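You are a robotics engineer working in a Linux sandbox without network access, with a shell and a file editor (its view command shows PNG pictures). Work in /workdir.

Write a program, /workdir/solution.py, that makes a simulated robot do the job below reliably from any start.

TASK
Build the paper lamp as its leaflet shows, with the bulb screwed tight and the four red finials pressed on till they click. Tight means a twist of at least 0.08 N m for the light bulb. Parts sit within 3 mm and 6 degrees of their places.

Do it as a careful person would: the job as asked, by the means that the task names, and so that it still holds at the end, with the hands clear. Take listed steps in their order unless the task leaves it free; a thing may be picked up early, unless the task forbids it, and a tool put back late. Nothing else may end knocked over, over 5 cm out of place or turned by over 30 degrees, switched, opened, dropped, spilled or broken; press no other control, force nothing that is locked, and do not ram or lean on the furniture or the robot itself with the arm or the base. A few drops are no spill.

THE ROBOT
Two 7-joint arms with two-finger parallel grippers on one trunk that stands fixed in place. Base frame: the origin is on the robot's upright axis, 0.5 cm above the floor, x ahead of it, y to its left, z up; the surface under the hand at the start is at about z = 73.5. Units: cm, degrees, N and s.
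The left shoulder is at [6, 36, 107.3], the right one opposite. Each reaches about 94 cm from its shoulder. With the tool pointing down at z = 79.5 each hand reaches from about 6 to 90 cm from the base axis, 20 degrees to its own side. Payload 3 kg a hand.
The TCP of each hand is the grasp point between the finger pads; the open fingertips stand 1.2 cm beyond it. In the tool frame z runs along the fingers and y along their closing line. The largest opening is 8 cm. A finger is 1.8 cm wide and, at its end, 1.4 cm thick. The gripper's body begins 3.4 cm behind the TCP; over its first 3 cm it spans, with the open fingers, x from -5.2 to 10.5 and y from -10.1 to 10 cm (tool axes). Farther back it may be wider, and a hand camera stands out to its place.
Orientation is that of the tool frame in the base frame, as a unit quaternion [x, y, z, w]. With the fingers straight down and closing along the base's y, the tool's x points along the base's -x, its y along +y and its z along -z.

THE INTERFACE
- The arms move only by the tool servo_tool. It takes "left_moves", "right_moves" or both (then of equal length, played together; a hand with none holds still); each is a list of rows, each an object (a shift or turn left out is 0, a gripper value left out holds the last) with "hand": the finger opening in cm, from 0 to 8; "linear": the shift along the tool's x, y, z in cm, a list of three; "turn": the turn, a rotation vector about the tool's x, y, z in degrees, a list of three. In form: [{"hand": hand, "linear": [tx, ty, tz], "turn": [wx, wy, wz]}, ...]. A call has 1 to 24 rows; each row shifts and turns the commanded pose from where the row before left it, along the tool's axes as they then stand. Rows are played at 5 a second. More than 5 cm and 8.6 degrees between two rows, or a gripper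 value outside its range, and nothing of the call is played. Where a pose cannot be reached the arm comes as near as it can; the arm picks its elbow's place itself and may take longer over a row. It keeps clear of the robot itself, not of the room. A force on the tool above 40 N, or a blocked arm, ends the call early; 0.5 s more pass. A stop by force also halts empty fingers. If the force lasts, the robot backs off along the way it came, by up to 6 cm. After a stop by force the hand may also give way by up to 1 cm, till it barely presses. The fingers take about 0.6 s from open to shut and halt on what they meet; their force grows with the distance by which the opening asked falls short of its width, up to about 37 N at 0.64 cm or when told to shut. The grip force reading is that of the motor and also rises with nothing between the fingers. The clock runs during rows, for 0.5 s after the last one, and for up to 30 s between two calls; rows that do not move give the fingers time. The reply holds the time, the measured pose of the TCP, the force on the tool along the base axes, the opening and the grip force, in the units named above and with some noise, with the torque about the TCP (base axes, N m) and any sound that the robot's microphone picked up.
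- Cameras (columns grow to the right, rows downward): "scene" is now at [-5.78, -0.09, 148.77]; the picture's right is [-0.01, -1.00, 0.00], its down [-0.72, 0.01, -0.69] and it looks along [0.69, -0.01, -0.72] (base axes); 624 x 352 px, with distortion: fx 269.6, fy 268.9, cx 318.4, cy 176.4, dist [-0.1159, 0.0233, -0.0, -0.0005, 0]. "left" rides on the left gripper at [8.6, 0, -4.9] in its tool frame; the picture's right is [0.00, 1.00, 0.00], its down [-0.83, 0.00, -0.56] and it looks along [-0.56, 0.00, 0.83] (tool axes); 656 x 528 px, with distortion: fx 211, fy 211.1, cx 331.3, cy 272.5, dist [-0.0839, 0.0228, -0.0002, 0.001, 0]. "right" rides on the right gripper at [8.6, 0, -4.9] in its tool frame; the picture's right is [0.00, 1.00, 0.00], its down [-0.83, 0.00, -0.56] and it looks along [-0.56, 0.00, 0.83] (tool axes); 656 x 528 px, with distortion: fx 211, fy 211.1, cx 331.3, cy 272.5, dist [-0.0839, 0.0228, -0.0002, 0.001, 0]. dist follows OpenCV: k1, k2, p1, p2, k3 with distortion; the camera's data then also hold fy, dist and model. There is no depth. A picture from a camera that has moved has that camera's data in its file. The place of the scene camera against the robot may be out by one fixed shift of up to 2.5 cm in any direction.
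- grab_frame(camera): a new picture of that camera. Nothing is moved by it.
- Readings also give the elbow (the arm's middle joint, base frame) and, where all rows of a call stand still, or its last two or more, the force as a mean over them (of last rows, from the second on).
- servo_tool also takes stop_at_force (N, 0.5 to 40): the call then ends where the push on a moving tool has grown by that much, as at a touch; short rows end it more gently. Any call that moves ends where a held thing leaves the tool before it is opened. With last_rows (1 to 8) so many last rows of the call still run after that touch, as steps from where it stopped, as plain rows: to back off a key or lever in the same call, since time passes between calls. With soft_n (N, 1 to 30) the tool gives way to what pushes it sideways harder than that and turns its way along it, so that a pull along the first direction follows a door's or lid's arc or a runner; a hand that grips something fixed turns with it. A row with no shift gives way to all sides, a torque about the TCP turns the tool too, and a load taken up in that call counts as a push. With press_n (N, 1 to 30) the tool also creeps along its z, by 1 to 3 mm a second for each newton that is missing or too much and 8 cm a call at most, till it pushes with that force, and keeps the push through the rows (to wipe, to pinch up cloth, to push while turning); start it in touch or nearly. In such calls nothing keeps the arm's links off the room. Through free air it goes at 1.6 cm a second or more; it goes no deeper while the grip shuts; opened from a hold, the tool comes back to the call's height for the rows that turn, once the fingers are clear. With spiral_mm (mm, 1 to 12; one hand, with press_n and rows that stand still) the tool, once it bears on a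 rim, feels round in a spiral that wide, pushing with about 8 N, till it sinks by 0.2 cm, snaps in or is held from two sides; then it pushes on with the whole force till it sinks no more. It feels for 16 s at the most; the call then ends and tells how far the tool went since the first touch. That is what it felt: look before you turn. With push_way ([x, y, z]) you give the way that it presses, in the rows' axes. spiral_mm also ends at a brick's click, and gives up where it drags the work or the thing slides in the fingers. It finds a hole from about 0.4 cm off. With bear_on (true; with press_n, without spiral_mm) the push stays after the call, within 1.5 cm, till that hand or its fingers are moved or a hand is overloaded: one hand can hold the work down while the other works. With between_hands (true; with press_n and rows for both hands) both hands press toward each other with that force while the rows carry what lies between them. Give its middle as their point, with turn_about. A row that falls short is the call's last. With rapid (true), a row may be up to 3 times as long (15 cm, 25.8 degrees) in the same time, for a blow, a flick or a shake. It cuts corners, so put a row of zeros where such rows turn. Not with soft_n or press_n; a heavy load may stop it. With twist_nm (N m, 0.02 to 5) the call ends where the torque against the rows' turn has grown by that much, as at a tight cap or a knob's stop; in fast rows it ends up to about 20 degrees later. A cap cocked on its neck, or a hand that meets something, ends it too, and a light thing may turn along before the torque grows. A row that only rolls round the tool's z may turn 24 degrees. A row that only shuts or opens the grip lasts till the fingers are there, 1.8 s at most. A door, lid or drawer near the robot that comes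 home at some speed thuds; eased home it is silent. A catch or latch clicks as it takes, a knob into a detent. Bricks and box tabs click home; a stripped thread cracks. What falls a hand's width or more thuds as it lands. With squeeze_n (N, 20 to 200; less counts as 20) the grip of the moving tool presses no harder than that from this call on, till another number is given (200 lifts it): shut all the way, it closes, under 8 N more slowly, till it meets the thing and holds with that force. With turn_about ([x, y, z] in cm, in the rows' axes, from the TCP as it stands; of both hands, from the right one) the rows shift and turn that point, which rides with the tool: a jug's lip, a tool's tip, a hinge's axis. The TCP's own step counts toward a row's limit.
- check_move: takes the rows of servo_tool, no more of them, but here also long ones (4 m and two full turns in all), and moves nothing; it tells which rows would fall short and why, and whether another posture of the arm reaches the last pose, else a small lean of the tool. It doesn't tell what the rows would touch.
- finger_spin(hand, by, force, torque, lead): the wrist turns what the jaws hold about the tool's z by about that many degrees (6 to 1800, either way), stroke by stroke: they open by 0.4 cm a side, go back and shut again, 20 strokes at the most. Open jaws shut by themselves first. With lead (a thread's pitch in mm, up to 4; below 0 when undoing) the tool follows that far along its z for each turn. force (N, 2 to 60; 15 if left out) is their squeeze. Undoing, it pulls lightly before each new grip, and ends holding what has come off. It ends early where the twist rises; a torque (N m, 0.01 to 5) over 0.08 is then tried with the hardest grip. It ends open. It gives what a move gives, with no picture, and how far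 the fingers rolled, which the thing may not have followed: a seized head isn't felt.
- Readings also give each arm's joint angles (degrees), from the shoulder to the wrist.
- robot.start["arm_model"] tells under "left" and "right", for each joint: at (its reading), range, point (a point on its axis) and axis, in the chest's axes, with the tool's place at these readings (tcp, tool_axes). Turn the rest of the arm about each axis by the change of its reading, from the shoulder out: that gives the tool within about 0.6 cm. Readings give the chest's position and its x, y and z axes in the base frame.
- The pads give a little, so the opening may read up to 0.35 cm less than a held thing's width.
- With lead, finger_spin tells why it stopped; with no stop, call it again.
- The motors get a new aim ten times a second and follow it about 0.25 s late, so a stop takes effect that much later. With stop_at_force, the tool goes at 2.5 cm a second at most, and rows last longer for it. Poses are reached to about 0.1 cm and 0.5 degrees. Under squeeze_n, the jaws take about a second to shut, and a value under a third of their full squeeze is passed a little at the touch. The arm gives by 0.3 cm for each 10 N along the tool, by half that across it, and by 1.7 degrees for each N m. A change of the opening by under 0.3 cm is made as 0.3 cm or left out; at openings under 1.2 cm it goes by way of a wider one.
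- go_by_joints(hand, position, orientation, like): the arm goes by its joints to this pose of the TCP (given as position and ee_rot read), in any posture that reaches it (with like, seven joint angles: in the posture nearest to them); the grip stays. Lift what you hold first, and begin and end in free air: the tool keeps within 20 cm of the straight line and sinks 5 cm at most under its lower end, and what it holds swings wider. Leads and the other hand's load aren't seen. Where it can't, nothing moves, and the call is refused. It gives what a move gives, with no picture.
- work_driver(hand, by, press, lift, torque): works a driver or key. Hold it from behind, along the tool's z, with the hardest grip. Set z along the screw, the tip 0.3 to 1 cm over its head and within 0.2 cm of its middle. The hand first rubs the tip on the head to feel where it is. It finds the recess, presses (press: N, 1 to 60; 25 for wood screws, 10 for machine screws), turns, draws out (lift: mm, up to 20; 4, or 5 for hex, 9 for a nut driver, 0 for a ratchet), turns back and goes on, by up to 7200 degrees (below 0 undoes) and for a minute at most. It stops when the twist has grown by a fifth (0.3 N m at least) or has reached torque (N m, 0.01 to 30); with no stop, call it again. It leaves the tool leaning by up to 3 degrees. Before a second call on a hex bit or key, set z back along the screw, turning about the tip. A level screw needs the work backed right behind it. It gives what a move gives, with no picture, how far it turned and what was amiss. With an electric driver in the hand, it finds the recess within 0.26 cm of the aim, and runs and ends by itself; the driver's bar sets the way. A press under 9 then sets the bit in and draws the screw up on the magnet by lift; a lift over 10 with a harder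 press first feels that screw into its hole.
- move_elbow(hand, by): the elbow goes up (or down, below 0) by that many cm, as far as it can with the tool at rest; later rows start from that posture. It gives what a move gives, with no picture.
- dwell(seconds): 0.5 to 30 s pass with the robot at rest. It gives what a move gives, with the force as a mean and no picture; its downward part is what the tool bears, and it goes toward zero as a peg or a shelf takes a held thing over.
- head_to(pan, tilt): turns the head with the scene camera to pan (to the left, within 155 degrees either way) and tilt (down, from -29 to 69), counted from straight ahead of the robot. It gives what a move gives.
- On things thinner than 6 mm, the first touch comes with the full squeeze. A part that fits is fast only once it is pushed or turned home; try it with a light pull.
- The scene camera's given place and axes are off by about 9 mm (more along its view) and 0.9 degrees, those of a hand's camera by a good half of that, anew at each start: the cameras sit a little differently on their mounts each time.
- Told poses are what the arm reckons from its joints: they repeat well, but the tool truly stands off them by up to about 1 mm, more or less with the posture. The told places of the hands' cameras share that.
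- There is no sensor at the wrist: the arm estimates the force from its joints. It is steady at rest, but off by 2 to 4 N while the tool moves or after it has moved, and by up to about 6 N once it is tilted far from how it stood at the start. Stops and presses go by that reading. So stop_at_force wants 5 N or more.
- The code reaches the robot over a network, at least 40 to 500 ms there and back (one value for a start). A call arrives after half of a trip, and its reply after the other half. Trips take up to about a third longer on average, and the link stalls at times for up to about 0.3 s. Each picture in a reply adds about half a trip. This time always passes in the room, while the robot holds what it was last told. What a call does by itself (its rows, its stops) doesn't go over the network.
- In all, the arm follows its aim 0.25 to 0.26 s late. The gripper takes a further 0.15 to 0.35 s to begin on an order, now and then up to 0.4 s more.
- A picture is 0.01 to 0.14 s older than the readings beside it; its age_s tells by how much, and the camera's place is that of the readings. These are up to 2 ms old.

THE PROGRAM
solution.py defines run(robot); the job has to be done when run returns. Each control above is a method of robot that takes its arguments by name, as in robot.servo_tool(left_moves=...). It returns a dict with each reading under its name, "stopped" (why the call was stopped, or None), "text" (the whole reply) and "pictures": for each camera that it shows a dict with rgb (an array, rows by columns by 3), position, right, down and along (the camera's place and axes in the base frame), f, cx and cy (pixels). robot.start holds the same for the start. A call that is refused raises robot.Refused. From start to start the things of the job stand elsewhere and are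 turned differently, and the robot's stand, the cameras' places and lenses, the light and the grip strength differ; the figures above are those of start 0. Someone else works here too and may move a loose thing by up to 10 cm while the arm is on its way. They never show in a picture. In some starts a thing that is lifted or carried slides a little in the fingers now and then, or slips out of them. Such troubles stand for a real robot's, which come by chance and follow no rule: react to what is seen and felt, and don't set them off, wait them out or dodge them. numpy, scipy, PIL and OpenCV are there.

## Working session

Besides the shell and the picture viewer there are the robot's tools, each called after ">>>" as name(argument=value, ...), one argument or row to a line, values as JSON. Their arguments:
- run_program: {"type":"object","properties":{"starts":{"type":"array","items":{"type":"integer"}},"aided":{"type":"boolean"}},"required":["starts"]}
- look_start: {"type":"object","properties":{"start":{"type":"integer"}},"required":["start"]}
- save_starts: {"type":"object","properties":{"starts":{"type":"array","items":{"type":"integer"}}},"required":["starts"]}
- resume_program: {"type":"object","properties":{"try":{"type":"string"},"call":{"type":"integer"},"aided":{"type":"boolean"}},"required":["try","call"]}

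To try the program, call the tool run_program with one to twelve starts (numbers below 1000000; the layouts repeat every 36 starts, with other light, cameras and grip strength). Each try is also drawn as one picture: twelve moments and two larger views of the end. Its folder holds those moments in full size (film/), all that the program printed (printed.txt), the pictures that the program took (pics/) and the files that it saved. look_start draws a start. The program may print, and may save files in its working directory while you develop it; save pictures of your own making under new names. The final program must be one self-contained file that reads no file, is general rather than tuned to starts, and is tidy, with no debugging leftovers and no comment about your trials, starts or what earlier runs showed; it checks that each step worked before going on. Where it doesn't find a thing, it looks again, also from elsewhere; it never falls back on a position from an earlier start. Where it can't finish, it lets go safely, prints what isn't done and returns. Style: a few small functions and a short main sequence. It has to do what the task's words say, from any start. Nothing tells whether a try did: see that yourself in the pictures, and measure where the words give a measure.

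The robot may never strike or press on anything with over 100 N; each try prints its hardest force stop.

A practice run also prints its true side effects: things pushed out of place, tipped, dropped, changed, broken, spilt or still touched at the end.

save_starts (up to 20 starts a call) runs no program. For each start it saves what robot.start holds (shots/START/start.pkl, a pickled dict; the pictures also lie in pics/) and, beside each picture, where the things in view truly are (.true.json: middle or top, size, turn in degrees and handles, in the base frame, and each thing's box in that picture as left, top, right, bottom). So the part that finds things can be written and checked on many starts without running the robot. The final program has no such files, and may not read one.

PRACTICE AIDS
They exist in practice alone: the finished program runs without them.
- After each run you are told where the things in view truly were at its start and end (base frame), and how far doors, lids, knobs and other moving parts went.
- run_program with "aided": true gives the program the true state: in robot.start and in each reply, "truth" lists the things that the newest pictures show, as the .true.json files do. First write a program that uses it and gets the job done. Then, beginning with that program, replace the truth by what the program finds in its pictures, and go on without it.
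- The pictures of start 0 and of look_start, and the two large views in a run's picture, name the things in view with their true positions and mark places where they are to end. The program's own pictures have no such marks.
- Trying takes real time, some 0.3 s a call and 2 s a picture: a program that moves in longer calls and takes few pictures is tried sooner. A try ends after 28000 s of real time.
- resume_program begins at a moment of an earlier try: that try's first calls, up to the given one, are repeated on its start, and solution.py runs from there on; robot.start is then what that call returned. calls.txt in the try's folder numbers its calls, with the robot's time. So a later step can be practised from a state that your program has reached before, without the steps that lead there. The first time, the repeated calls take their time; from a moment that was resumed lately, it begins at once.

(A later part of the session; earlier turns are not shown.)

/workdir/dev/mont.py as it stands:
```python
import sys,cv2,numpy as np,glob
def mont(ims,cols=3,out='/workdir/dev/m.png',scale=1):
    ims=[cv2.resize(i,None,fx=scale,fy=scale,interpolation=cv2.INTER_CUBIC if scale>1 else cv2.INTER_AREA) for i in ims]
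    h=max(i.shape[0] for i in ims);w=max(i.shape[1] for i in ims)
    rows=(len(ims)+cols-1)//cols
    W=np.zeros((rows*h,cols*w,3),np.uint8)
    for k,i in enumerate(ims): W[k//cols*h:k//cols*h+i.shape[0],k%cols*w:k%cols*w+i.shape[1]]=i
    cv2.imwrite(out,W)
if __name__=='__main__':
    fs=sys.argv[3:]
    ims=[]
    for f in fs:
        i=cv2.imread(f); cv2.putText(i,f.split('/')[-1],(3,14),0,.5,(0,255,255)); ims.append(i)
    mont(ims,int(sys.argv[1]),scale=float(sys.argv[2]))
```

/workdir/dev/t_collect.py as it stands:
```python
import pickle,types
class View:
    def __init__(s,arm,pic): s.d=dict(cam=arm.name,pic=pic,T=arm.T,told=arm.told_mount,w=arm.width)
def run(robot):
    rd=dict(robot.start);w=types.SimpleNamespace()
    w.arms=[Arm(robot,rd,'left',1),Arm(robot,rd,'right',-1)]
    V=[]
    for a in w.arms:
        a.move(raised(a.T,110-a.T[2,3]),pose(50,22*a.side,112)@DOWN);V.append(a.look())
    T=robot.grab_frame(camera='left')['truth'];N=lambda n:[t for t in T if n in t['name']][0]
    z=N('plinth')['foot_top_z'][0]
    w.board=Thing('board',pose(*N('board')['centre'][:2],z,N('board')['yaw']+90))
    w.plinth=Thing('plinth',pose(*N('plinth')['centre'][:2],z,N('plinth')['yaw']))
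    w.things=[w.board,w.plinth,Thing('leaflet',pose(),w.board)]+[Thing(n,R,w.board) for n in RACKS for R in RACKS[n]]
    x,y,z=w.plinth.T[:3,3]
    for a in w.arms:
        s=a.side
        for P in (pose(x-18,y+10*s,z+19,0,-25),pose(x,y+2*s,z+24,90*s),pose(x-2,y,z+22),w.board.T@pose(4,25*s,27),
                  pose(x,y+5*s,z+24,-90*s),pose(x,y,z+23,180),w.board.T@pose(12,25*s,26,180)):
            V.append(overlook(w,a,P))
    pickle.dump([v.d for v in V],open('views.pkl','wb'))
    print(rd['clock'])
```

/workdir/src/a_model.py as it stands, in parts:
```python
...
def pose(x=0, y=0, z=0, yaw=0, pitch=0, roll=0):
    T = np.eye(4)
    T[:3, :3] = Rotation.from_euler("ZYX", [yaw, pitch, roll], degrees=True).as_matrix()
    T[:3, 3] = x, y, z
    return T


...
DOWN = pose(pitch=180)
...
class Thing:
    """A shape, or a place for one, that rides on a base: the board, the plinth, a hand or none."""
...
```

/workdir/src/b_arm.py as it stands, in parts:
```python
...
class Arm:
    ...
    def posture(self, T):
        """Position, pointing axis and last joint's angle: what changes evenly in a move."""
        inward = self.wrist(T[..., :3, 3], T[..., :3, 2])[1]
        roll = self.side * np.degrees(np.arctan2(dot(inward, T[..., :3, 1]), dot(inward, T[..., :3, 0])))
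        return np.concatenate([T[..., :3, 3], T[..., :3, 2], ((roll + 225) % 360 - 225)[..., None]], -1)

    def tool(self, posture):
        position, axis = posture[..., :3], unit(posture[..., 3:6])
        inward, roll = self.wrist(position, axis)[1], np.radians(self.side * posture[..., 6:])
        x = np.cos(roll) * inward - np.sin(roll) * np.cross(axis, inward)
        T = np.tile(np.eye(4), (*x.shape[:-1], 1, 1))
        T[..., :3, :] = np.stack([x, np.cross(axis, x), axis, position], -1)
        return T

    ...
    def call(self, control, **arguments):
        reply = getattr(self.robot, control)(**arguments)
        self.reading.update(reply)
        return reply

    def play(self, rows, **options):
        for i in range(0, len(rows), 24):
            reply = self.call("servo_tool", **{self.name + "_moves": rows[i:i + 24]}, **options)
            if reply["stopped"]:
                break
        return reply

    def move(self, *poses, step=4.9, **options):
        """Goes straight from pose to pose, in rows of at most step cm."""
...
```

>>> run_program(
  starts=[8,12,22],
  aided=true,
)

```text
start 8: the program ran to its end; ended at 76 s after 37 calls; force stops 0; side effects: none; picture: runs/011_start8/film.png
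truly, at the start (base frame, cm): lamp plinth middle [63.4, -15.4, 77.6], turned -104.0 degrees; grooved post middle [78.5, 14.9, 84.5], turned -104.0 degrees; grooved post middle [77.1, 8.9, 84.5], turned -14.0 degrees; grooved post middle [75.6, 2.9, 84.5], turned -14.0 degrees; grooved post middle [74.1, -3.2, 84.5], turned -104.0 degrees; paper panel middle [61.4, -32.1, 82.4], turned 166.0 degrees; paper panel middle [60.1, -37.6, 82.4], turned 166.0 degrees; paper panel middle [58.8, -43.0, 82.4], turned 166.0 degrees; paper panel middle [57.4, -48.5, 82.4], turned 166.0 degrees; top frame middle [58.1, 20.9, 75.7], turned 140.0 degrees; light bulb middle [86.6, 7.5, 75.6], turned 61.0 degrees; red finial middle [43.6, -10.8, 76.2], turned -74.0 degrees; red finial middle [47.9, -18.6, 76.2], turned 129.0 degrees; red finial middle [67.6, -39.3, 76.2], turned -132.0 degrees; red finial middle [34.7, -47.0, 76.2], turned -55.0 degrees; blue work board middle [59.6, -14.4, 75.3], turned -104.0 degrees
truly, at the end (base frame, cm): lamp plinth middle [63.4, -15.4, 77.6], turned -104.0 degrees; grooved post middle [78.5, 14.9, 84.5], turned -104.0 degrees; grooved post middle [77.1, 8.9, 84.5], turned -14.0 degrees; grooved post middle [75.6, 2.9, 84.5], turned -14.0 degrees; grooved post middle [74.1, -3.2, 84.5], turned -104.0 degrees; paper panel middle [61.4, -32.1, 82.4], turned 166.0 degrees; paper panel middle [60.1, -37.6, 82.4], turned 166.0 degrees; paper panel middle [58.8, -43.0, 82.4], turned 166.0 degrees; paper panel middle [57.4, -48.5, 82.4], turned 166.0 degrees; top frame middle [58.1, 20.9, 75.7], turned 140.0 degrees; light bulb middle [86.6, 7.5, 75.6], turned 61.0 degrees; red finial middle [43.6, -10.8, 76.2], turned -74.0 degrees; red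 finial middle [47.9, -18.6, 76.2], turned 129.0 degrees; red finial middle [67.6, -39.3, 76.2], turned -132.0 degrees; red finial middle [34.7, -47.0, 76.2], turned -55.0 degrees; paper lamp leaflet middle [90.2, -24.6, 87.3], turned -91.0 degrees
75.8

start 12: the program ran to its end; ended at 64 s after 36 calls; force stops 0; side effects: none; picture: runs/011_start12/film.png
truly, at the start (base frame, cm): lamp plinth middle [72.7, -6.2, 78.4], turned -93.0 degrees; grooved post middle [82.0, 26.3, 85.3], turned -93.0 degrees; grooved post middle [81.7, 20.1, 85.3], turned -3.0 degrees; grooved post middle [81.4, 14.0, 85.3], turned -3.0 degrees; grooved post middle [81.0, 7.8, 85.3], turned -93.0 degrees; paper panel middle [73.8, -23.0, 83.3], turned 177.0 degrees; paper panel middle [73.5, -28.6, 83.3], turned 177.0 degrees; paper panel middle [73.2, -34.2, 83.3], turned 177.0 degrees; paper panel middle [72.9, -39.8, 83.3], turned 177.0 degrees; top frame middle [62.3, 26.6, 76.5], turned -58.0 degrees; light bulb middle [88.2, 25.2, 77.0], turned 64.0 degrees; red finial middle [77.1, -16.7, 77.0], turned -104.0 degrees; red finial middle [53.7, -15.7, 77.0], turned -10.0 degrees; red finial middle [54.4, -3.7, 77.0], turned -83.0 degrees; red finial middle [59.8, -42.3, 77.0], turned 37.0 degrees; blue work board middle [68.7, -6.0, 76.1], turned -93.0 degrees
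truly, at the end (base frame, cm): lamp plinth middle [72.7, -6.2, 78.4], turned -93.0 degrees; grooved post middle [82.0, 26.3, 85.3], turned -93.0 degrees; grooved post middle [81.7, 20.1, 85.3], turned -3.0 degrees; grooved post middle [81.4, 14.0, 85.3], turned -3.0 degrees; grooved post middle [81.0, 7.8, 85.3], turned -93.0 degrees; paper panel middle [73.8, -23.0, 83.3], turned 177.0 degrees; paper panel middle [73.5, -28.6, 83.3], turned 177.0 degrees; paper panel middle [73.2, -34.2, 83.3], turned 177.0 degrees; paper panel middle [72.9, -39.8, 83.3], turned 177.0 degrees; top frame middle [62.3, 26.6, 76.5], turned -58.0 degrees; light bulb middle [88.2, 25.2, 77.0], turned 64.0 degrees; red finial middle [77.1, -16.7, 77.0], turned -104.0 degrees; red finial middle [53.7, -15.7, 77.0], turned -10.0 degrees; red finial middle [54.4, -3.7, 77.0], turned -83.0 degrees; red finial middle [59.8, -42.3, 77.0], turned 37.0 degrees; paper lamp leaflet middle [99.9, -8.8, 88.2], turned -101.0 degrees
64.0

start 22: the program crashed; ended at 4 s after 5 calls; force stops 0; side effects: none; picture: runs/011_start22/film.png
truly, at the start (base frame, cm): lamp plinth middle [49.3, 2.2, 76.8], turned -84.0 degrees; grooved post middle [53.2, 35.8, 83.7], turned -84.0 degrees; grooved post middle [53.8, 29.6, 83.7], turned 6.0 degrees; grooved post middle [54.5, 23.5, 83.7], turned 6.0 degrees; grooved post middle [55.2, 17.3, 83.7], turned -84.0 degrees; paper panel middle [53.0, -14.2, 81.6], turned -174.0 degrees; paper panel middle [53.6, -19.8, 81.6], turned -174.0 degrees; paper panel middle [54.2, -25.4, 81.6], turned -174.0 degrees; paper panel middle [54.8, -31.0, 81.6], turned -174.0 degrees; top frame middle [37.7, 38.6, 74.8], turned -109.0 degrees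; light bulb middle [32.8, 6.5, 75.7], turned 156.0 degrees; red finial middle [43.1, -32.5, 75.4], turned 146.0 degrees; red finial middle [35.3, -8.2, 75.4], turned 94.0 degrees; red finial middle [35.9, -4.3, 75.4], turned 76.0 degrees; red finial middle [36.6, -24.9, 75.4], turned -6.0 degrees; paper lamp leaflet middle [76.7, 6.5, 86.5], turned -95.0 degrees
truly, at the end (base frame, cm): lamp plinth middle [49.3, 2.2, 76.8], turned -84.0 degrees; grooved post middle [53.2, 35.8, 83.7], turned -84.0 degrees; grooved post middle [53.8, 29.6, 83.7], turned 6.0 degrees; grooved post middle [54.5, 23.5, 83.7], turned 6.0 degrees; grooved post middle [55.2, 17.3, 83.7], turned -84.0 degrees; paper panel middle [53.0, -14.2, 81.6], turned -174.0 degrees; paper panel middle [53.6, -19.8, 81.6], turned -174.0 degrees; paper panel middle [54.2, -25.4, 81.6], turned -174.0 degrees; paper panel middle [54.8, -31.0, 81.6], turned -174.0 degrees; top frame middle [37.7, 38.6, 74.8], turned -109.0 degrees; light bulb middle [32.8, 6.5, 75.7], turned 156.0 degrees; red finial middle [43.1, -32.5, 75.4], turned 146.0 degrees; red finial middle [35.3, -8.2, 75.4], turned 94.0 degrees; red finial middle [35.9, -4.3, 75.4], turned 76.0 degrees; red finial middle [36.6, -24.9, 75.4], turned -6.0 degrees; paper lamp leaflet middle [76.7, 6.5, 86.5], turned -95.0 degrees
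Traceback (most recent call last):
  File "solution.py", line 475, in run
    w.board=Thing('board',pose(*N('board')['centre'][:2],z,N('board')['yaw']+90))
                                ~^^^^^^^^^
  File "solution.py", line 473, in <lambda>
    T=robot.grab_frame(camera='left')['truth'];N=lambda n:[t for t in T if n in t['name']][0]
                                                          ~~~~~~~~~~~~~~~~~~~~~~~~~~~~~~~~^^^
IndexError: list index out of range
```

```bash
cd /workdir && python3 - <<'E'
import re
s=open('dev/t_collect.py').read()
s=s.replace("""    w.board=Thing('board',pose(*N('board')['centre'][:2],z,N('board')['yaw']+90))
""","""    ps=sorted([t for t in T if 'post' in t['name']],key=lambda t:t['centre'][1])
    w.board=Thing('board',pose(*ps[0]['centre'][:2],z,ps[0]['yaw']+90)@pose(-11.5,-14.4))
""")
open('dev/t_collect.py','w').write(s)
E
cat src/a_model.py src/b_arm.py src/c_plan.py dev/t_collect.py > solution.py; python3 dev/mont.py 4 0.7 $(ls runs/011_start12/pics/*.png | grep -v 000_ | head -16)
```

```text
(no output)
```

View /workdir/dev/m.png

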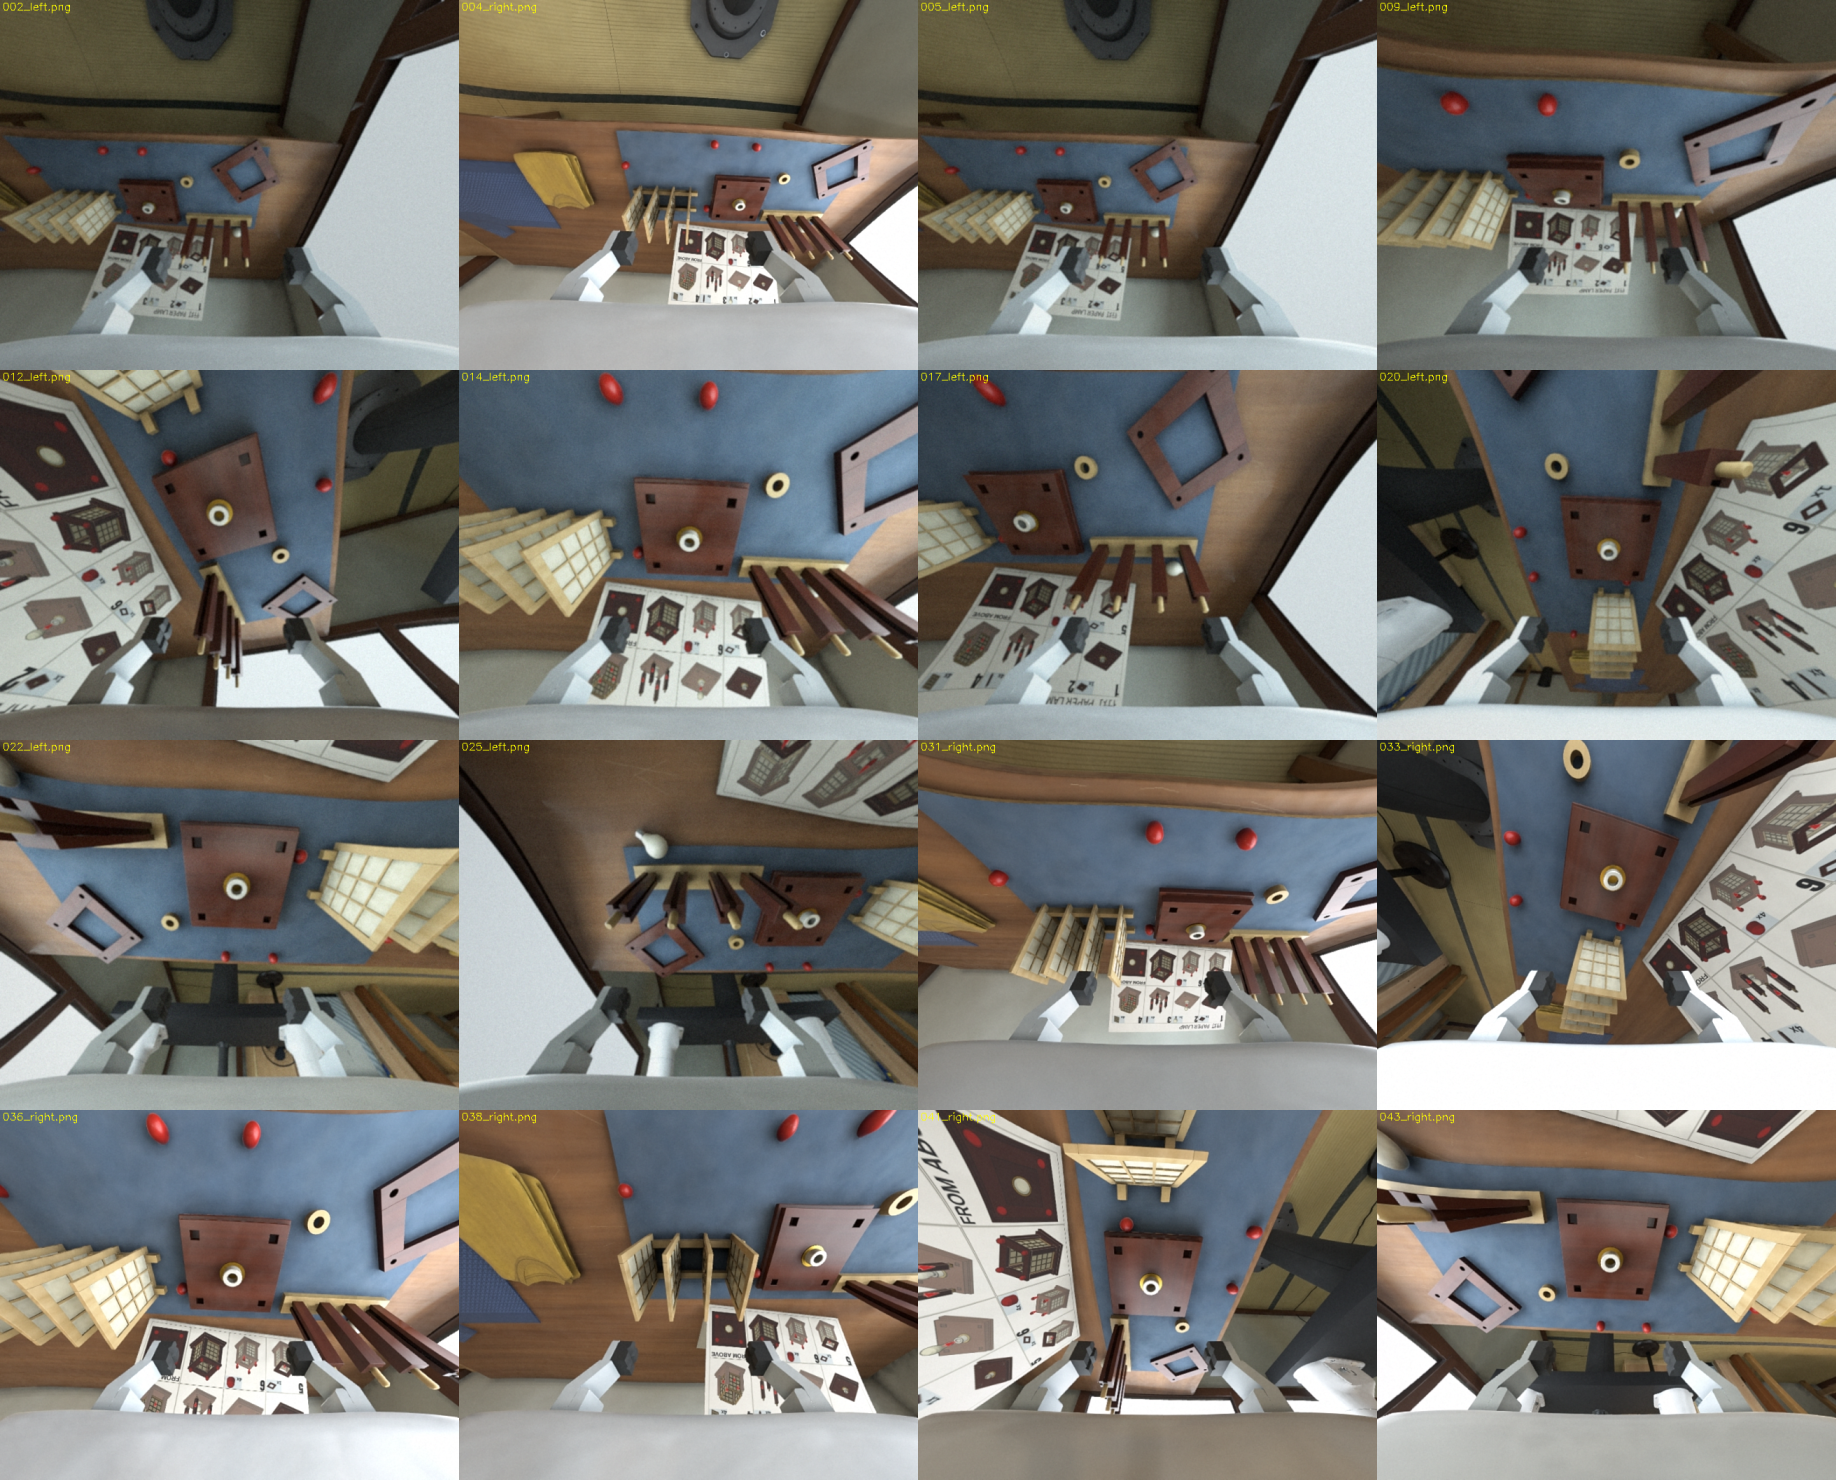

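>>> run_program(
  starts=[22,23,26,9,20,33],
  aided=true,
)

```text
start 22: the program crashed; ended at 19 s after 13 calls; force stops 0; side effects: none; picture: runs/012_start22/film.png
truly, at the start (base frame, cm): lamp plinth middle [49.3, 2.2, 76.8], turned -84.0 degrees; grooved post middle [53.2, 35.8, 83.7], turned -84.0 degrees; grooved post middle [53.8, 29.6, 83.7], turned 6.0 degrees; grooved post middle [54.5, 23.5, 83.7], turned 6.0 degrees; grooved post middle [55.2, 17.3, 83.7], turned -84.0 degrees; paper panel middle [53.0, -14.2, 81.6], turned -174.0 degrees; paper panel middle [53.6, -19.8, 81.6], turned -174.0 degrees; paper panel middle [54.2, -25.4, 81.6], turned -174.0 degrees; paper panel middle [54.8, -31.0, 81.6], turned -174.0 degrees; top frame middle [37.7, 38.6, 74.8], turned -109.0 degrees; light bulb middle [32.8, 6.5, 75.7], turned 156.0 degrees; red finial middle [43.1, -32.5, 75.4], turned 146.0 degrees; red finial middle [35.3, -8.2, 75.4], turned 94.0 degrees; red finial middle [35.9, -4.3, 75.4], turned 76.0 degrees; red finial middle [36.6, -24.9, 75.4], turned -6.0 degrees; paper lamp leaflet middle [76.7, 6.5, 86.5], turned -95.0 degrees
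truly, at the end (base frame, cm): lamp plinth middle [49.3, 2.2, 76.8], turned -84.0 degrees; grooved post middle [53.2, 35.8, 83.7], turned -84.0 degrees; grooved post middle [53.8, 29.6, 83.7], turned 6.0 degrees; grooved post middle [54.5, 23.5, 83.7], turned 6.0 degrees; grooved post middle [55.2, 17.3, 83.7], turned -84.0 degrees; paper panel middle [53.0, -14.2, 81.6], turned -174.0 degrees; paper panel middle [53.6, -19.8, 81.6], turned -174.0 degrees; paper panel middle [54.2, -25.4, 81.6], turned -174.0 degrees; paper panel middle [54.8, -31.0, 81.6], turned -174.0 degrees; top frame middle [37.7, 38.6, 74.8], turned -109.0 degrees; light bulb middle [32.8, 6.5, 75.7], turned 156.0 degrees; red finial middle [43.1, -32.5, 75.4], turned 146.0 degrees; red finial middle [35.3, -8.2, 75.4], turned 94.0 degrees; red finial middle [35.9, -4.3, 75.4], turned 76.0 degrees; red finial middle [36.6, -24.9, 75.4], turned -6.0 degrees; blue work board middle [45.3, 1.8, 74.5], turned -84.0 degrees
Traceback (most recent call last):
  File "solution.py", line 484, in run
    V.append(overlook(w,a,P))
             ~~~~~~~~^^^^^^^
  File "solution.py", line 371, in overlook
    travel(world, arm, arm.tool(posture))
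    ~~~~~~^^^^^^^^^^^^^^^^^^^^^^^^^^^^^^^
  File "solution.py", line 357, in travel
    follow(arm, route(world, arm, goal))
    ~~~~~~^^^^^^^^^^^^^^^^^^^^^^^^^^^^^^
  File "solution.py", line 362, in follow
    raise Trouble(f"the {arm.name} hand was stopped on its way")
<run_path>.Trouble: the left hand was stopped on its way

start 23: the program ran to its end; ended at 58 s after 36 calls; force stops 0; side effects: none; picture: runs/012_start23/film.png
truly, at the start (base frame, cm): lamp plinth middle [55.1, 4.9, 78.5], turned 3.0 degrees; grooved post middle [67.6, 40.7, 85.4], turned -85.0 degrees; grooved post middle [68.1, 34.6, 85.4], turned 5.0 degrees; grooved post middle [68.6, 28.4, 85.4], turned 5.0 degrees; grooved post middle [69.1, 22.2, 85.4], turned -85.0 degrees; paper panel middle [66.1, -9.3, 83.3], turned -175.0 degrees; paper panel middle [66.6, -14.9, 83.3], turned -175.0 degrees; paper panel middle [67.0, -20.5, 83.3], turned -175.0 degrees; paper panel middle [67.5, -26.0, 83.3], turned -175.0 degrees; top frame middle [47.1, 40.5, 76.5], turned 164.0 degrees; light bulb middle [52.9, 16.4, 77.3], turned 23.0 degrees; red finial middle [45.0, -15.7, 77.1], turned 70.0 degrees; red finial middle [43.0, -1.4, 77.1], turned -84.0 degrees; red finial middle [59.5, -33.2, 76.2], turned -80.0 degrees; paper lamp leaflet middle [86.5, 15.3, 88.2], turned -84.0 degrees; blue work board middle [58.8, 6.9, 76.2], turned -85.0 degrees
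truly, at the end (base frame, cm): lamp plinth middle [55.1, 4.9, 78.5], turned 3.0 degrees; grooved post middle [67.6, 40.7, 85.4], turned -85.0 degrees; grooved post middle [68.1, 34.6, 85.4], turned 5.0 degrees; grooved post middle [68.6, 28.4, 85.4], turned 5.0 degrees; grooved post middle [69.1, 22.2, 85.4], turned -85.0 degrees; paper panel middle [66.1, -9.3, 83.3], turned -175.0 degrees; paper panel middle [66.6, -14.9, 83.3], turned -175.0 degrees; paper panel middle [67.0, -20.5, 83.3], turned -175.0 degrees; paper panel middle [67.5, -26.0, 83.3], turned -175.0 degrees; top frame middle [47.1, 40.5, 76.5], turned 164.0 degrees; light bulb middle [52.9, 16.4, 77.3], turned 23.0 degrees; red finial middle [45.0, -15.7, 77.1], turned 70.0 degrees; red finial middle [72.8, -29.7, 77.1], turned -116.0 degrees; red finial middle [43.0, -1.4, 77.1], turned -84.0 degrees; red finial middle [59.5, -33.2, 76.2], turned -80.0 degrees; blue work board middle [58.8, 6.9, 76.2], turned -85.0 degrees
57.5

start 26: the program crashed; ended at 37 s after 21 calls; force stops 0; side effects: none; picture: runs/012_start26/film.png
truly, at the start (base frame, cm): lamp plinth middle [53.0, -1.5, 77.6], turned 89.0 degrees; grooved post middle [68.2, 33.1, 84.5], turned -90.0 degrees; grooved post middle [68.2, 26.9, 84.5], turned 0.0 degrees; grooved post middle [68.2, 20.7, 84.5], turned 0.0 degrees; grooved post middle [68.2, 14.5, 84.5], turned -90.0 degrees; paper panel middle [62.7, -16.7, 82.4], turned 180.0 degrees; paper panel middle [62.7, -22.3, 82.4], turned 180.0 degrees; paper panel middle [62.7, -27.9, 82.4], turned 180.0 degrees; paper panel middle [62.7, -33.5, 82.4], turned 180.0 degrees; top frame middle [45.2, 33.7, 75.7], turned -172.0 degrees; light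 bulb middle [72.6, 32.0, 76.5], turned -75.0 degrees; red finial middle [51.7, -28.1, 76.2], turned -96.0 degrees; red finial middle [53.0, -32.9, 76.2], turned 156.0 degrees; red finial middle [68.3, -8.4, 76.2], turned 161.0 degrees; red finial middle [49.9, -40.2, 75.3], turned -30.0 degrees; blue work board middle [56.7, 0.1, 75.3], turned -90.0 degrees
truly, at the end (base frame, cm): lamp plinth middle [53.0, -1.5, 77.6], turned 89.0 degrees; grooved post middle [68.2, 33.1, 84.5], turned -90.0 degrees; grooved post middle [68.2, 26.9, 84.5], turned 0.0 degrees; grooved post middle [68.2, 20.7, 84.5], turned 0.0 degrees; grooved post middle [68.2, 14.5, 84.5], turned -90.0 degrees; paper panel middle [62.7, -16.7, 82.4], turned 180.0 degrees; paper panel middle [62.7, -22.3, 82.4], turned 180.0 degrees; paper panel middle [62.7, -27.9, 82.4], turned 180.0 degrees; paper panel middle [62.7, -33.5, 82.4], turned 180.0 degrees; top frame middle [45.2, 33.7, 75.7], turned -172.0 degrees; light bulb middle [72.6, 32.0, 76.5], turned -75.0 degrees; red finial middle [51.7, -28.1, 76.2], turned -96.0 degrees; red finial middle [53.0, -32.9, 76.2], turned 156.0 degrees; red finial middle [68.3, -8.4, 76.2], turned 161.0 degrees; red finial middle [49.9, -40.2, 75.3], turned -30.0 degrees; folded yellow t-shirt middle [57.8, -61.8, 77.2], turned -89.0 degrees
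Traceback (most recent call last):
  File "solution.py", line 484, in run
    V.append(overlook(w,a,P))
             ~~~~~~~~^^^^^^^
  File "solution.py", line 371, in overlook
    travel(world, arm, arm.tool(posture))
    ~~~~~~^^^^^^^^^^^^^^^^^^^^^^^^^^^^^^^
  File "solution.py", line 356, in travel
    follow(other, route(world, other, pose(38, 37 * other.side, 108) @ DOWN))
    ~~~~~~^^^^^^^^^^^^^^^^^^^^^^^^^^^^^^^^^^^^^^^^^^^^^^^^^^^^^^^^^^^^^^^^^^^
  File "solution.py", line 362, in follow
    raise Trouble(f"the {arm.name} hand was stopped on its way")
<run_path>.Trouble: the left hand was stopped on its way

start 9: the program ran to its end; ended at 72 s after 37 calls; force stops 0; side effects: none; picture: runs/012_start9/film.png
truly, at the start (base frame, cm): lamp plinth middle [75.6, 0.5, 77.8], turned -84.0 degrees; grooved post middle [79.6, 34.2, 84.7], turned -84.0 degrees; grooved post middle [80.2, 28.0, 84.7], turned 6.0 degrees; grooved post middle [80.9, 21.8, 84.7], turned 6.0 degrees; grooved post middle [81.6, 15.7, 84.7], turned -84.0 degrees; paper panel middle [79.4, -15.9, 82.6], turned -174.0 degrees; paper panel middle [80.0, -21.5, 82.6], turned -174.0 degrees; paper panel middle [80.6, -27.0, 82.6], turned -174.0 degrees; paper panel middle [81.2, -32.6, 82.6], turned -174.0 degrees; top frame middle [67.1, 34.7, 75.9], turned -81.0 degrees; light bulb middle [61.5, -11.2, 76.7], turned -145.0 degrees; red finial middle [57.2, -5.1, 76.4], turned 84.0 degrees; red finial middle [75.9, -35.6, 76.4], turned 127.0 degrees; red finial middle [65.8, -38.4, 76.4], turned -121.0 degrees; red finial middle [70.3, -10.5, 76.4], turned 21.0 degrees; blue work board middle [71.7, 0.1, 75.5], turned -84.0 degrees
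truly, at the end (base frame, cm): lamp plinth middle [75.6, 0.5, 77.8], turned -84.0 degrees; grooved post middle [79.6, 34.2, 84.7], turned -84.0 degrees; grooved post middle [80.2, 28.0, 84.7], turned 6.0 degrees; grooved post middle [80.9, 21.8, 84.7], turned 6.0 degrees; grooved post middle [81.6, 15.7, 84.7], turned -84.0 degrees; paper panel middle [79.4, -15.9, 82.6], turned -174.0 degrees; paper panel middle [80.0, -21.5, 82.6], turned -174.0 degrees; paper panel middle [80.6, -27.0, 82.6], turned -174.0 degrees; paper panel middle [81.2, -32.6, 82.6], turned -174.0 degrees; top frame middle [67.1, 34.7, 75.9], turned -81.0 degrees; light bulb middle [61.5, -11.2, 76.7], turned -145.0 degrees; red finial middle [57.2, -5.1, 76.4], turned 84.0 degrees; red finial middle [75.9, -35.6, 76.4], turned 127.0 degrees; red finial middle [65.8, -38.4, 76.4], turned -121.0 degrees; red finial middle [70.3, -10.5, 76.4], turned 21.0 degrees; paper lamp leaflet middle [102.3, -6.9, 87.5], turned -85.0 degrees
71.9

start 20: the program ran to its end; ended at 75 s after 35 calls; force stops 0; side effects: none; picture: runs/012_start20/film.png
truly, at the start (base frame, cm): lamp plinth middle [72.0, 21.0, 77.0], turned -77.0 degrees; grooved post middle [72.0, 54.8, 83.9], turned -77.0 degrees; grooved post middle [73.3, 48.8, 83.9], turned 13.0 degrees; grooved post middle [74.7, 42.7, 83.9], turned 13.0 degrees; grooved post middle [76.1, 36.7, 83.9], turned -77.0 degrees; paper panel middle [77.7, 5.1, 81.8], turned -167.0 degrees; paper panel middle [78.9, -0.4, 81.8], turned -167.0 degrees; paper panel middle [80.2, -5.8, 81.8], turned -167.0 degrees; paper panel middle [81.4, -11.3, 81.8], turned -167.0 degrees; top frame middle [51.5, 51.7, 75.0], turned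 25.0 degrees; light bulb middle [51.7, 37.1, 75.8], turned -80.0 degrees; red finial middle [58.2, -7.0, 75.6], turned 124.0 degrees; red finial middle [54.6, 18.4, 75.6], turned 130.0 degrees; red finial middle [67.4, -5.0, 75.6], turned -10.0 degrees; red finial middle [71.9, -14.3, 75.6], turned 25.0 degrees; blue work board middle [68.1, 20.1, 74.7], turned -77.0 degrees
truly, at the end (base frame, cm): lamp plinth middle [72.0, 21.0, 77.0], turned -77.0 degrees; grooved post middle [72.0, 54.8, 83.9], turned -77.0 degrees; grooved post middle [73.3, 48.8, 83.9], turned 13.0 degrees; grooved post middle [74.7, 42.7, 83.9], turned 13.0 degrees; grooved post middle [76.1, 36.7, 83.9], turned -77.0 degrees; paper panel middle [77.7, 5.1, 81.8], turned -167.0 degrees; paper panel middle [78.9, -0.4, 81.8], turned -167.0 degrees; paper panel middle [80.2, -5.8, 81.8], turned -167.0 degrees; paper panel middle [81.4, -11.3, 81.8], turned -167.0 degrees; top frame middle [51.5, 51.7, 75.0], turned 25.0 degrees; light bulb middle [51.7, 37.1, 75.8], turned -80.0 degrees; red finial middle [58.2, -7.0, 75.6], turned 124.0 degrees; red finial middle [54.6, 18.4, 75.6], turned 130.0 degrees; red finial middle [67.4, -5.0, 75.6], turned -10.0 degrees; red finial middle [71.9, -14.3, 75.6], turned 25.0 degrees; paper lamp leaflet middle [96.6, 31.2, 86.7], turned -81.0 degrees
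73.5

start 33: the program crashed; ended at 37 s after 21 calls; force stops 0; side effects: none; picture: runs/012_start33/film.png
truly, at the start (base frame, cm): lamp plinth middle [60.5, -19.7, 78.0], turned -19.0 degrees; grooved post middle [74.7, 8.4, 84.9], turned -104.0 degrees; grooved post middle [73.2, 2.4, 84.9], turned -14.0 degrees; grooved post middle [71.7, -3.6, 84.9], turned -14.0 degrees; grooved post middle [70.2, -9.6, 84.9], turned -104.0 degrees; paper panel middle [57.5, -38.3, 82.8], turned 166.0 degrees; paper panel middle [56.2, -43.7, 82.8], turned 166.0 degrees; paper panel middle [54.8, -49.2, 82.8], turned 166.0 degrees; paper panel middle [53.5, -54.6, 82.8], turned 166.0 degrees; top frame middle [57.6, 7.6, 76.0], turned 2.0 degrees; light bulb middle [45.5, -15.0, 76.8], turned -52.0 degrees; red finial middle [49.5, -60.6, 75.7], turned -158.0 degrees; red finial middle [43.9, -45.1, 76.6], turned 87.0 degrees; red finial middle [39.1, -19.6, 76.6], turned -24.0 degrees; red finial middle [48.3, -33.8, 76.6], turned -165.0 degrees; blue work board middle [55.6, -20.8, 75.7], turned -104.0 degrees
truly, at the end (base frame, cm): lamp plinth middle [60.5, -19.7, 78.0], turned -19.0 degrees; grooved post middle [74.7, 8.4, 84.9], turned -104.0 degrees; grooved post middle [73.2, 2.4, 84.9], turned -14.0 degrees; grooved post middle [71.7, -3.6, 84.9], turned -14.0 degrees; grooved post middle [70.2, -9.6, 84.9], turned -104.0 degrees; paper panel middle [57.5, -38.3, 82.8], turned 166.0 degrees; paper panel middle [56.2, -43.7, 82.8], turned 166.0 degrees; paper panel middle [54.8, -49.2, 82.8], turned 166.0 degrees; paper panel middle [53.5, -54.6, 82.8], turned 166.0 degrees; top frame middle [57.6, 7.6, 76.0], turned 2.0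 degrees; light bulb middle [45.5, -15.0, 76.8], turned -52.0 degrees; red finial middle [49.5, -60.6, 75.7], turned -158.0 degrees; red finial middle [43.9, -45.1, 76.6], turned 87.0 degrees; red finial middle [39.1, -19.6, 76.6], turned -24.0 degrees; red finial middle [48.3, -33.8, 76.6], turned -165.0 degrees; blue work board middle [55.6, -20.8, 75.7], turned -104.0 degrees
Traceback (most recent call last):
  File "solution.py", line 484, in run
    V.append(overlook(w,a,P))
             ~~~~~~~~^^^^^^^
  File "solution.py", line 371, in overlook
    travel(world, arm, arm.tool(posture))
    ~~~~~~^^^^^^^^^^^^^^^^^^^^^^^^^^^^^^^
  File "solution.py", line 356, in travel
    follow(other, route(world, other, pose(38, 37 * other.side, 108) @ DOWN))
    ~~~~~~^^^^^^^^^^^^^^^^^^^^^^^^^^^^^^^^^^^^^^^^^^^^^^^^^^^^^^^^^^^^^^^^^^^
  File "solution.py", line 362, in follow
    raise Trouble(f"the {arm.name} hand was stopped on its way")
<run_path>.Trouble: the left hand was stopped on its way
```

```bash
cd /workdir && tail -4 runs/012_start26/calls.txt; cat > dev/t_x.py <<'E'
import types
def run(robot):
    rd=dict(robot.start);rd['pictures']={h:robot.grab_frame(camera=h)['pictures'][h] for h in('left','right')}
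    a=Arm(robot,rd,'left',1)
    np.set_printoptions(precision=2,suppress=True)
    print(a.posture(a.T),rd['left_joint angles'])
    q0,q1=a.posture(a.T),a.posture(pose(38,37,108)@DOWN)
    for T in a.tool(np.linspace(q0,q1,5))[1:]:
        r=a.move(T);print(a.posture(T),a.posture(a.T),rd['left_joint angles'],r['stopped'])
E
cat src/a_model.py src/b_arm.py src/c_plan.py dev/t_x.py > solution.py
```

```text
18 28.9 s grab_frame
19 31.8 s servo_tool
20 31.9 s grab_frame
21 37.0 s servo_tool
```

>>> resume_program(
  try="012_start26",
  call=20,
)

```text
start 26: the program ran to its end; ended at 40 s after 6 calls; force stops 0; side effects: none; picture: runs/013_start26/film.png
truly, at the start (base frame, cm): lamp plinth middle [53.0, -1.5, 77.6], turned 89.0 degrees; grooved post middle [68.2, 33.1, 84.5], turned -90.0 degrees; grooved post middle [68.2, 26.9, 84.5], turned 0.0 degrees; grooved post middle [68.2, 20.7, 84.5], turned 0.0 degrees; grooved post middle [68.2, 14.5, 84.5], turned -90.0 degrees; paper panel middle [62.7, -16.7, 82.4], turned 180.0 degrees; paper panel middle [62.7, -22.3, 82.4], turned 180.0 degrees; paper panel middle [62.7, -27.9, 82.4], turned 180.0 degrees; paper panel middle [62.7, -33.5, 82.4], turned 180.0 degrees; top frame middle [45.2, 33.7, 75.7], turned -172.0 degrees; light bulb middle [72.6, 32.0, 76.5], turned -75.0 degrees; red finial middle [51.7, -28.1, 76.2], turned -96.0 degrees; red finial middle [53.0, -32.9, 76.2], turned 156.0 degrees; red finial middle [68.3, -8.4, 76.2], turned 161.0 degrees; red finial middle [49.9, -40.2, 75.3], turned -30.0 degrees; blue work board middle [56.7, 0.1, 75.3], turned -90.0 degrees
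truly, at the end (base frame, cm): lamp plinth middle [53.0, -1.5, 77.6], turned 89.0 degrees; grooved post middle [68.2, 33.1, 84.5], turned -90.0 degrees; grooved post middle [68.2, 26.9, 84.5], turned 0.0 degrees; grooved post middle [68.2, 20.7, 84.5], turned 0.0 degrees; grooved post middle [68.2, 14.5, 84.5], turned -90.0 degrees; paper panel middle [62.7, -16.7, 82.4], turned 180.0 degrees; paper panel middle [62.7, -22.3, 82.4], turned 180.0 degrees; paper panel middle [62.7, -27.9, 82.4], turned 180.0 degrees; paper panel middle [62.7, -33.5, 82.4], turned 180.0 degrees; top frame middle [45.2, 33.7, 75.7], turned -172.0 degrees; light bulb middle [72.6, 32.0, 76.5], turned -75.0 degrees; red finial middle [51.7, -28.1, 76.2], turned -96.0 degrees; red finial middle [53.0, -32.9, 76.2], turned 156.0 degrees; red finial middle [68.3, -8.4, 76.2], turned 161.0 degrees; red finial middle [49.9, -40.2, 75.3], turned -30.0 degrees; folded yellow t-shirt middle [57.8, -61.8, 77.2], turned -89.0 degrees
[  68.76   25.09  101.02    0.01   -0.     -1.   -170.04] [-47.9, 41.4, 71.3, 100.8, -41.9, 69.2, -144.7]
[  61.07   28.07  102.77    0.     -0.     -1.   -127.98] [  61.07   28.1   102.77   -0.     -0.01   -1.   -128.17] [-69.0, 24.0, 82.8, 118.9, -27.1, 60.9, -109.1] None
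[ 53.38  31.05 104.51   0.    -0.    -1.   -85.92] [ 53.39  30.99 104.48   0.     0.    -1.   -85.74] [-107.0, 24.1, 117.0, 133.6, -25.0, 60.0, -66.6] None
[ 45.69  34.02 106.25   0.    -0.    -1.   -43.85] [ 49.42  32.46 105.19   0.01   0.01  -1.   -64.62] [-123.1, 27.9, 131.3, 140.3, -24.6, 61.0, -45.2] stopped in row 5 (left hand): the arm was blocked; the commanded pose is now the measured one
[ 38.    37.   108.     0.     0.    -1.    -1.79] [ 47.21  33.2  105.75   0.01   0.01  -1.   -52.02] [-127.8, 32.1, 135.5, 143.4, -25.7, 62.9, -31.2] stopped in row 4 (left hand): the arm was blocked; the commanded pose is now the measured one
```

View /workdir/runs/012_start33/film.png

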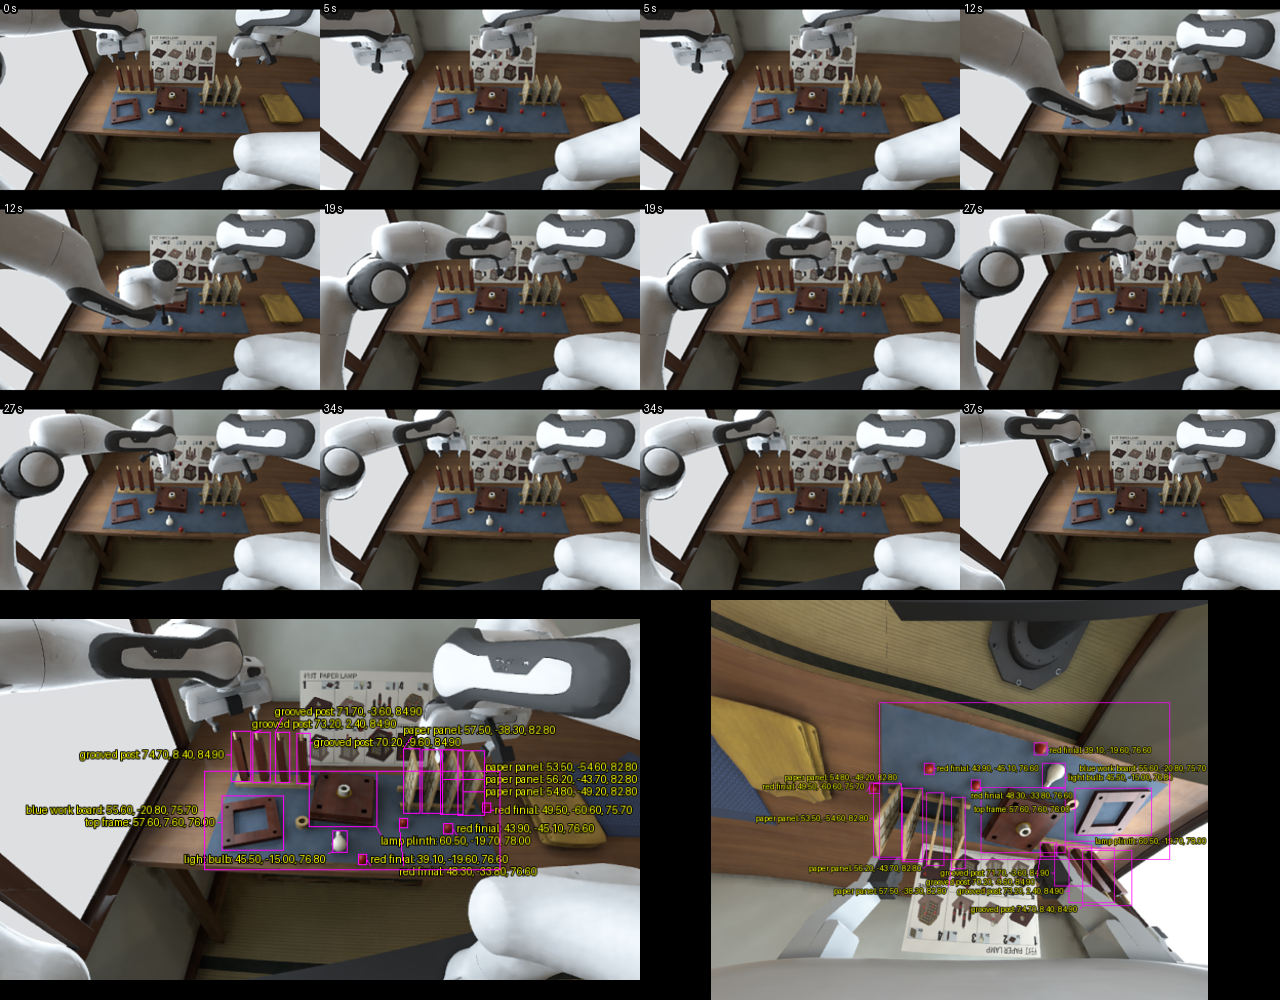

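```bash
cd /workdir && cat > dev/kin.py <<'E'
import pickle,numpy as np
from scipy.spatial.transform import Rotation as Rot
np.set_printoptions(precision=2,suppress=True,linewidth=200)
S=pickle.load(open('/workdir/shots/26/start.pkl','rb'))
if __name__=='__main__':
    for h in('left','right'):
        m=S['arm_model'][h]
        print(h,{k:v for k,v in m.items() if k!='joints'} if isinstance(m,dict) else m)
        for j in m.get('joints',[]):print(j)
    print(S['left_elbow'])
E
python3 dev/kin.py; cat > dev/t_x.py <<'E'
import types,pickle
def run(robot):
    rd=dict(robot.start);L=[]
    for a in (Arm(robot,rd,'right',-1),Arm(robot,rd,'left',1)):
        s=a.side
        def log(tag):L.append((a.name,tag,rd['clock'],a.T,rd[a.name+'_joint angles'],rd[a.name+'_elbow'],rd['stopped']))
        def go(n,x,y,z,roll,ax=0,ay=0):
            for T in a.tool(np.linspace(a.posture(a.T),[x,y*s,z,ax,ay*s,-1,roll],n+1))[1:]: a.move(T);log('m')
        def el(by):
            r=a.call('move_elbow',hand=a.name,by=by);log('e');print([l for l in r['text'].split('\n') if 'elbow' in l and 'left_' not in l and 'right_' not in l],r['stopped'])
        log('s');go(1,55,20,108,0)
        go(4,55,20,108,-180);a.play([{}]*10);log('w');go(4,55,20,108,0);go(2,55,20,108,90);el(30);go(2,55,20,108,-45);el(30)
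        if s>0: go(2,40,25,108,0);el(30);el(-3);el(-3);break
        go(3,65,-5,105,-45);go(3,78,30,100,-150);go(3,45,20,110,-150);el(30);go(3,60,10,105,-90,.8);go(3,60,10,105,-90,0,.8);go(4,60,10,105,-90,0,-.8);el(30);go(3,40,36,108,0);el(30)
    pickle.dump(L,open('el.pkl','wb'))
E
cat src/a_model.py src/b_arm.py src/c_plan.py dev/t_x.py > solution.py
```

```text
left {'at': [5.37, 1.31, -0.27, 113.75, -0.01, 64.93, 5.09], 'range': [[-164.0, 164.0], [-99.0, 99.0], [-164.0, 164.0], [6.0, 174.0], [-164.0, 164.0], [-33.0, 179.0], [-209.0, 119.0]], 'point': [[6.0, 36.0, 0.0], [6.0, 36.0, 0.0], [6.72, 35.93, 31.59], [14.93, 35.2, 31.4], [53.06, 31.8, 22.61], [53.06, 31.8, 22.61], [61.83, 31.02, 11.91]], 'axis': [[0.0, 0.0, -1.0], [0.0935, 0.9956, 0.0], [-0.0228, 0.0021, -0.9997], [0.0888, 0.9961, 0.0001], [-0.9023, 0.0804, 0.4236], [0.0888, 0.9961, 0.0002], [-0.0002, -0.0002, 1.0]], 'slides': [False, False, False, False, False, False, False], 'tcp': [61.83, 31.03, 1.91], 'tool_axes': [[-1.0, 0.0, -0.0002], [0.0, 1.0, 0.0002], [0.0002, 0.0002, -1.0]]}
right {'at': [12.06, 0.11, 4.2, 118.75, -0.01, 61.14, 16.27], 'range': [[-164.0, 164.0], [-99.0, 99.0], [-164.0, 164.0], [6.0, 174.0], [-164.0, 164.0], [-33.0, 179.0], [-209.0, 119.0]], 'point': [[6.0, -36.0, 0.0], [6.0, -36.0, 0.0], [6.06, -35.99, 31.6], [13.98, -33.68, 31.58], [50.09, -23.14, 20.27], [50.09, -23.14, 20.27], [58.54, -20.67, 9.57]], 'axis': [[0.0, 0.0, 1.0], [-0.2089, 0.9779, 0.0], [0.0019, 0.0004, 1.0], [-0.2801, 0.96, 0.0001], [0.8407, 0.2453, -0.4827], [-0.2801, 0.96, 0.0001], [0.0, 0.0001, -1.0]], 'slides': [False, False, False, False, False, False, False], 'tcp': [58.54, -20.67, -0.43], 'tool_axes': [[-1.0, 0.0, 0.0], [0.0, 1.0, 0.0001], [0.0, 0.0001, -1.0]]}
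[14.9, 35.21, 138.69]
```

>>> run_program(
  starts=[20],
  aided=true,
)

```text
start 20: the program ran to its end; ended at 129 s after 62 calls; force stops 0; side effects: none; picture: runs/014_start20/film.png
truly, at the start (base frame, cm): lamp plinth middle [72.0, 21.0, 77.0], turned -77.0 degrees; grooved post middle [72.0, 54.8, 83.9], turned -77.0 degrees; grooved post middle [73.3, 48.8, 83.9], turned 13.0 degrees; grooved post middle [74.7, 42.7, 83.9], turned 13.0 degrees; grooved post middle [76.1, 36.7, 83.9], turned -77.0 degrees; paper panel middle [77.7, 5.1, 81.8], turned -167.0 degrees; paper panel middle [78.9, -0.4, 81.8], turned -167.0 degrees; paper panel middle [80.2, -5.8, 81.8], turned -167.0 degrees; paper panel middle [81.4, -11.3, 81.8], turned -167.0 degrees; top frame middle [51.5, 51.7, 75.0], turned 25.0 degrees; light bulb middle [51.7, 37.1, 75.8], turned -80.0 degrees; red finial middle [58.2, -7.0, 75.6], turned 124.0 degrees; red finial middle [54.6, 18.4, 75.6], turned 130.0 degrees; red finial middle [67.4, -5.0, 75.6], turned -10.0 degrees; red finial middle [71.9, -14.3, 75.6], turned 25.0 degrees; blue work board middle [68.1, 20.1, 74.7], turned -77.0 degrees
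truly, at the end (base frame, cm): lamp plinth middle [72.0, 21.0, 77.0], turned -77.0 degrees; grooved post middle [72.0, 54.8, 83.9], turned -77.0 degrees; grooved post middle [73.3, 48.8, 83.9], turned 13.0 degrees; grooved post middle [74.7, 42.7, 83.9], turned 13.0 degrees; grooved post middle [76.1, 36.7, 83.9], turned -77.0 degrees; paper panel middle [77.7, 5.1, 81.8], turned -167.0 degrees; paper panel middle [78.9, -0.4, 81.8], turned -167.0 degrees; paper panel middle [80.2, -5.8, 81.8], turned -167.0 degrees; paper panel middle [81.4, -11.3, 81.8], turned -167.0 degrees; top frame middle [51.5, 51.7, 75.0], turned 25.0 degrees; light bulb middle [51.7, 37.1, 75.8], turned -80.0 degrees; red finial middle [58.2, -7.0, 75.6], turned 124.0 degrees; red finial middle [54.6, 18.4, 75.6], turned 130.0 degrees; red finial middle [67.4, -5.0, 75.6], turned -10.0 degrees; red finial middle [71.9, -14.3, 75.6], turned 25.0 degrees; blue work board middle [68.1, 20.1, 74.7], turned -77.0 degrees
[] None
[] None
[] None
[] None
[] None
[] None
[] None
[] None
[] None
[] None
```

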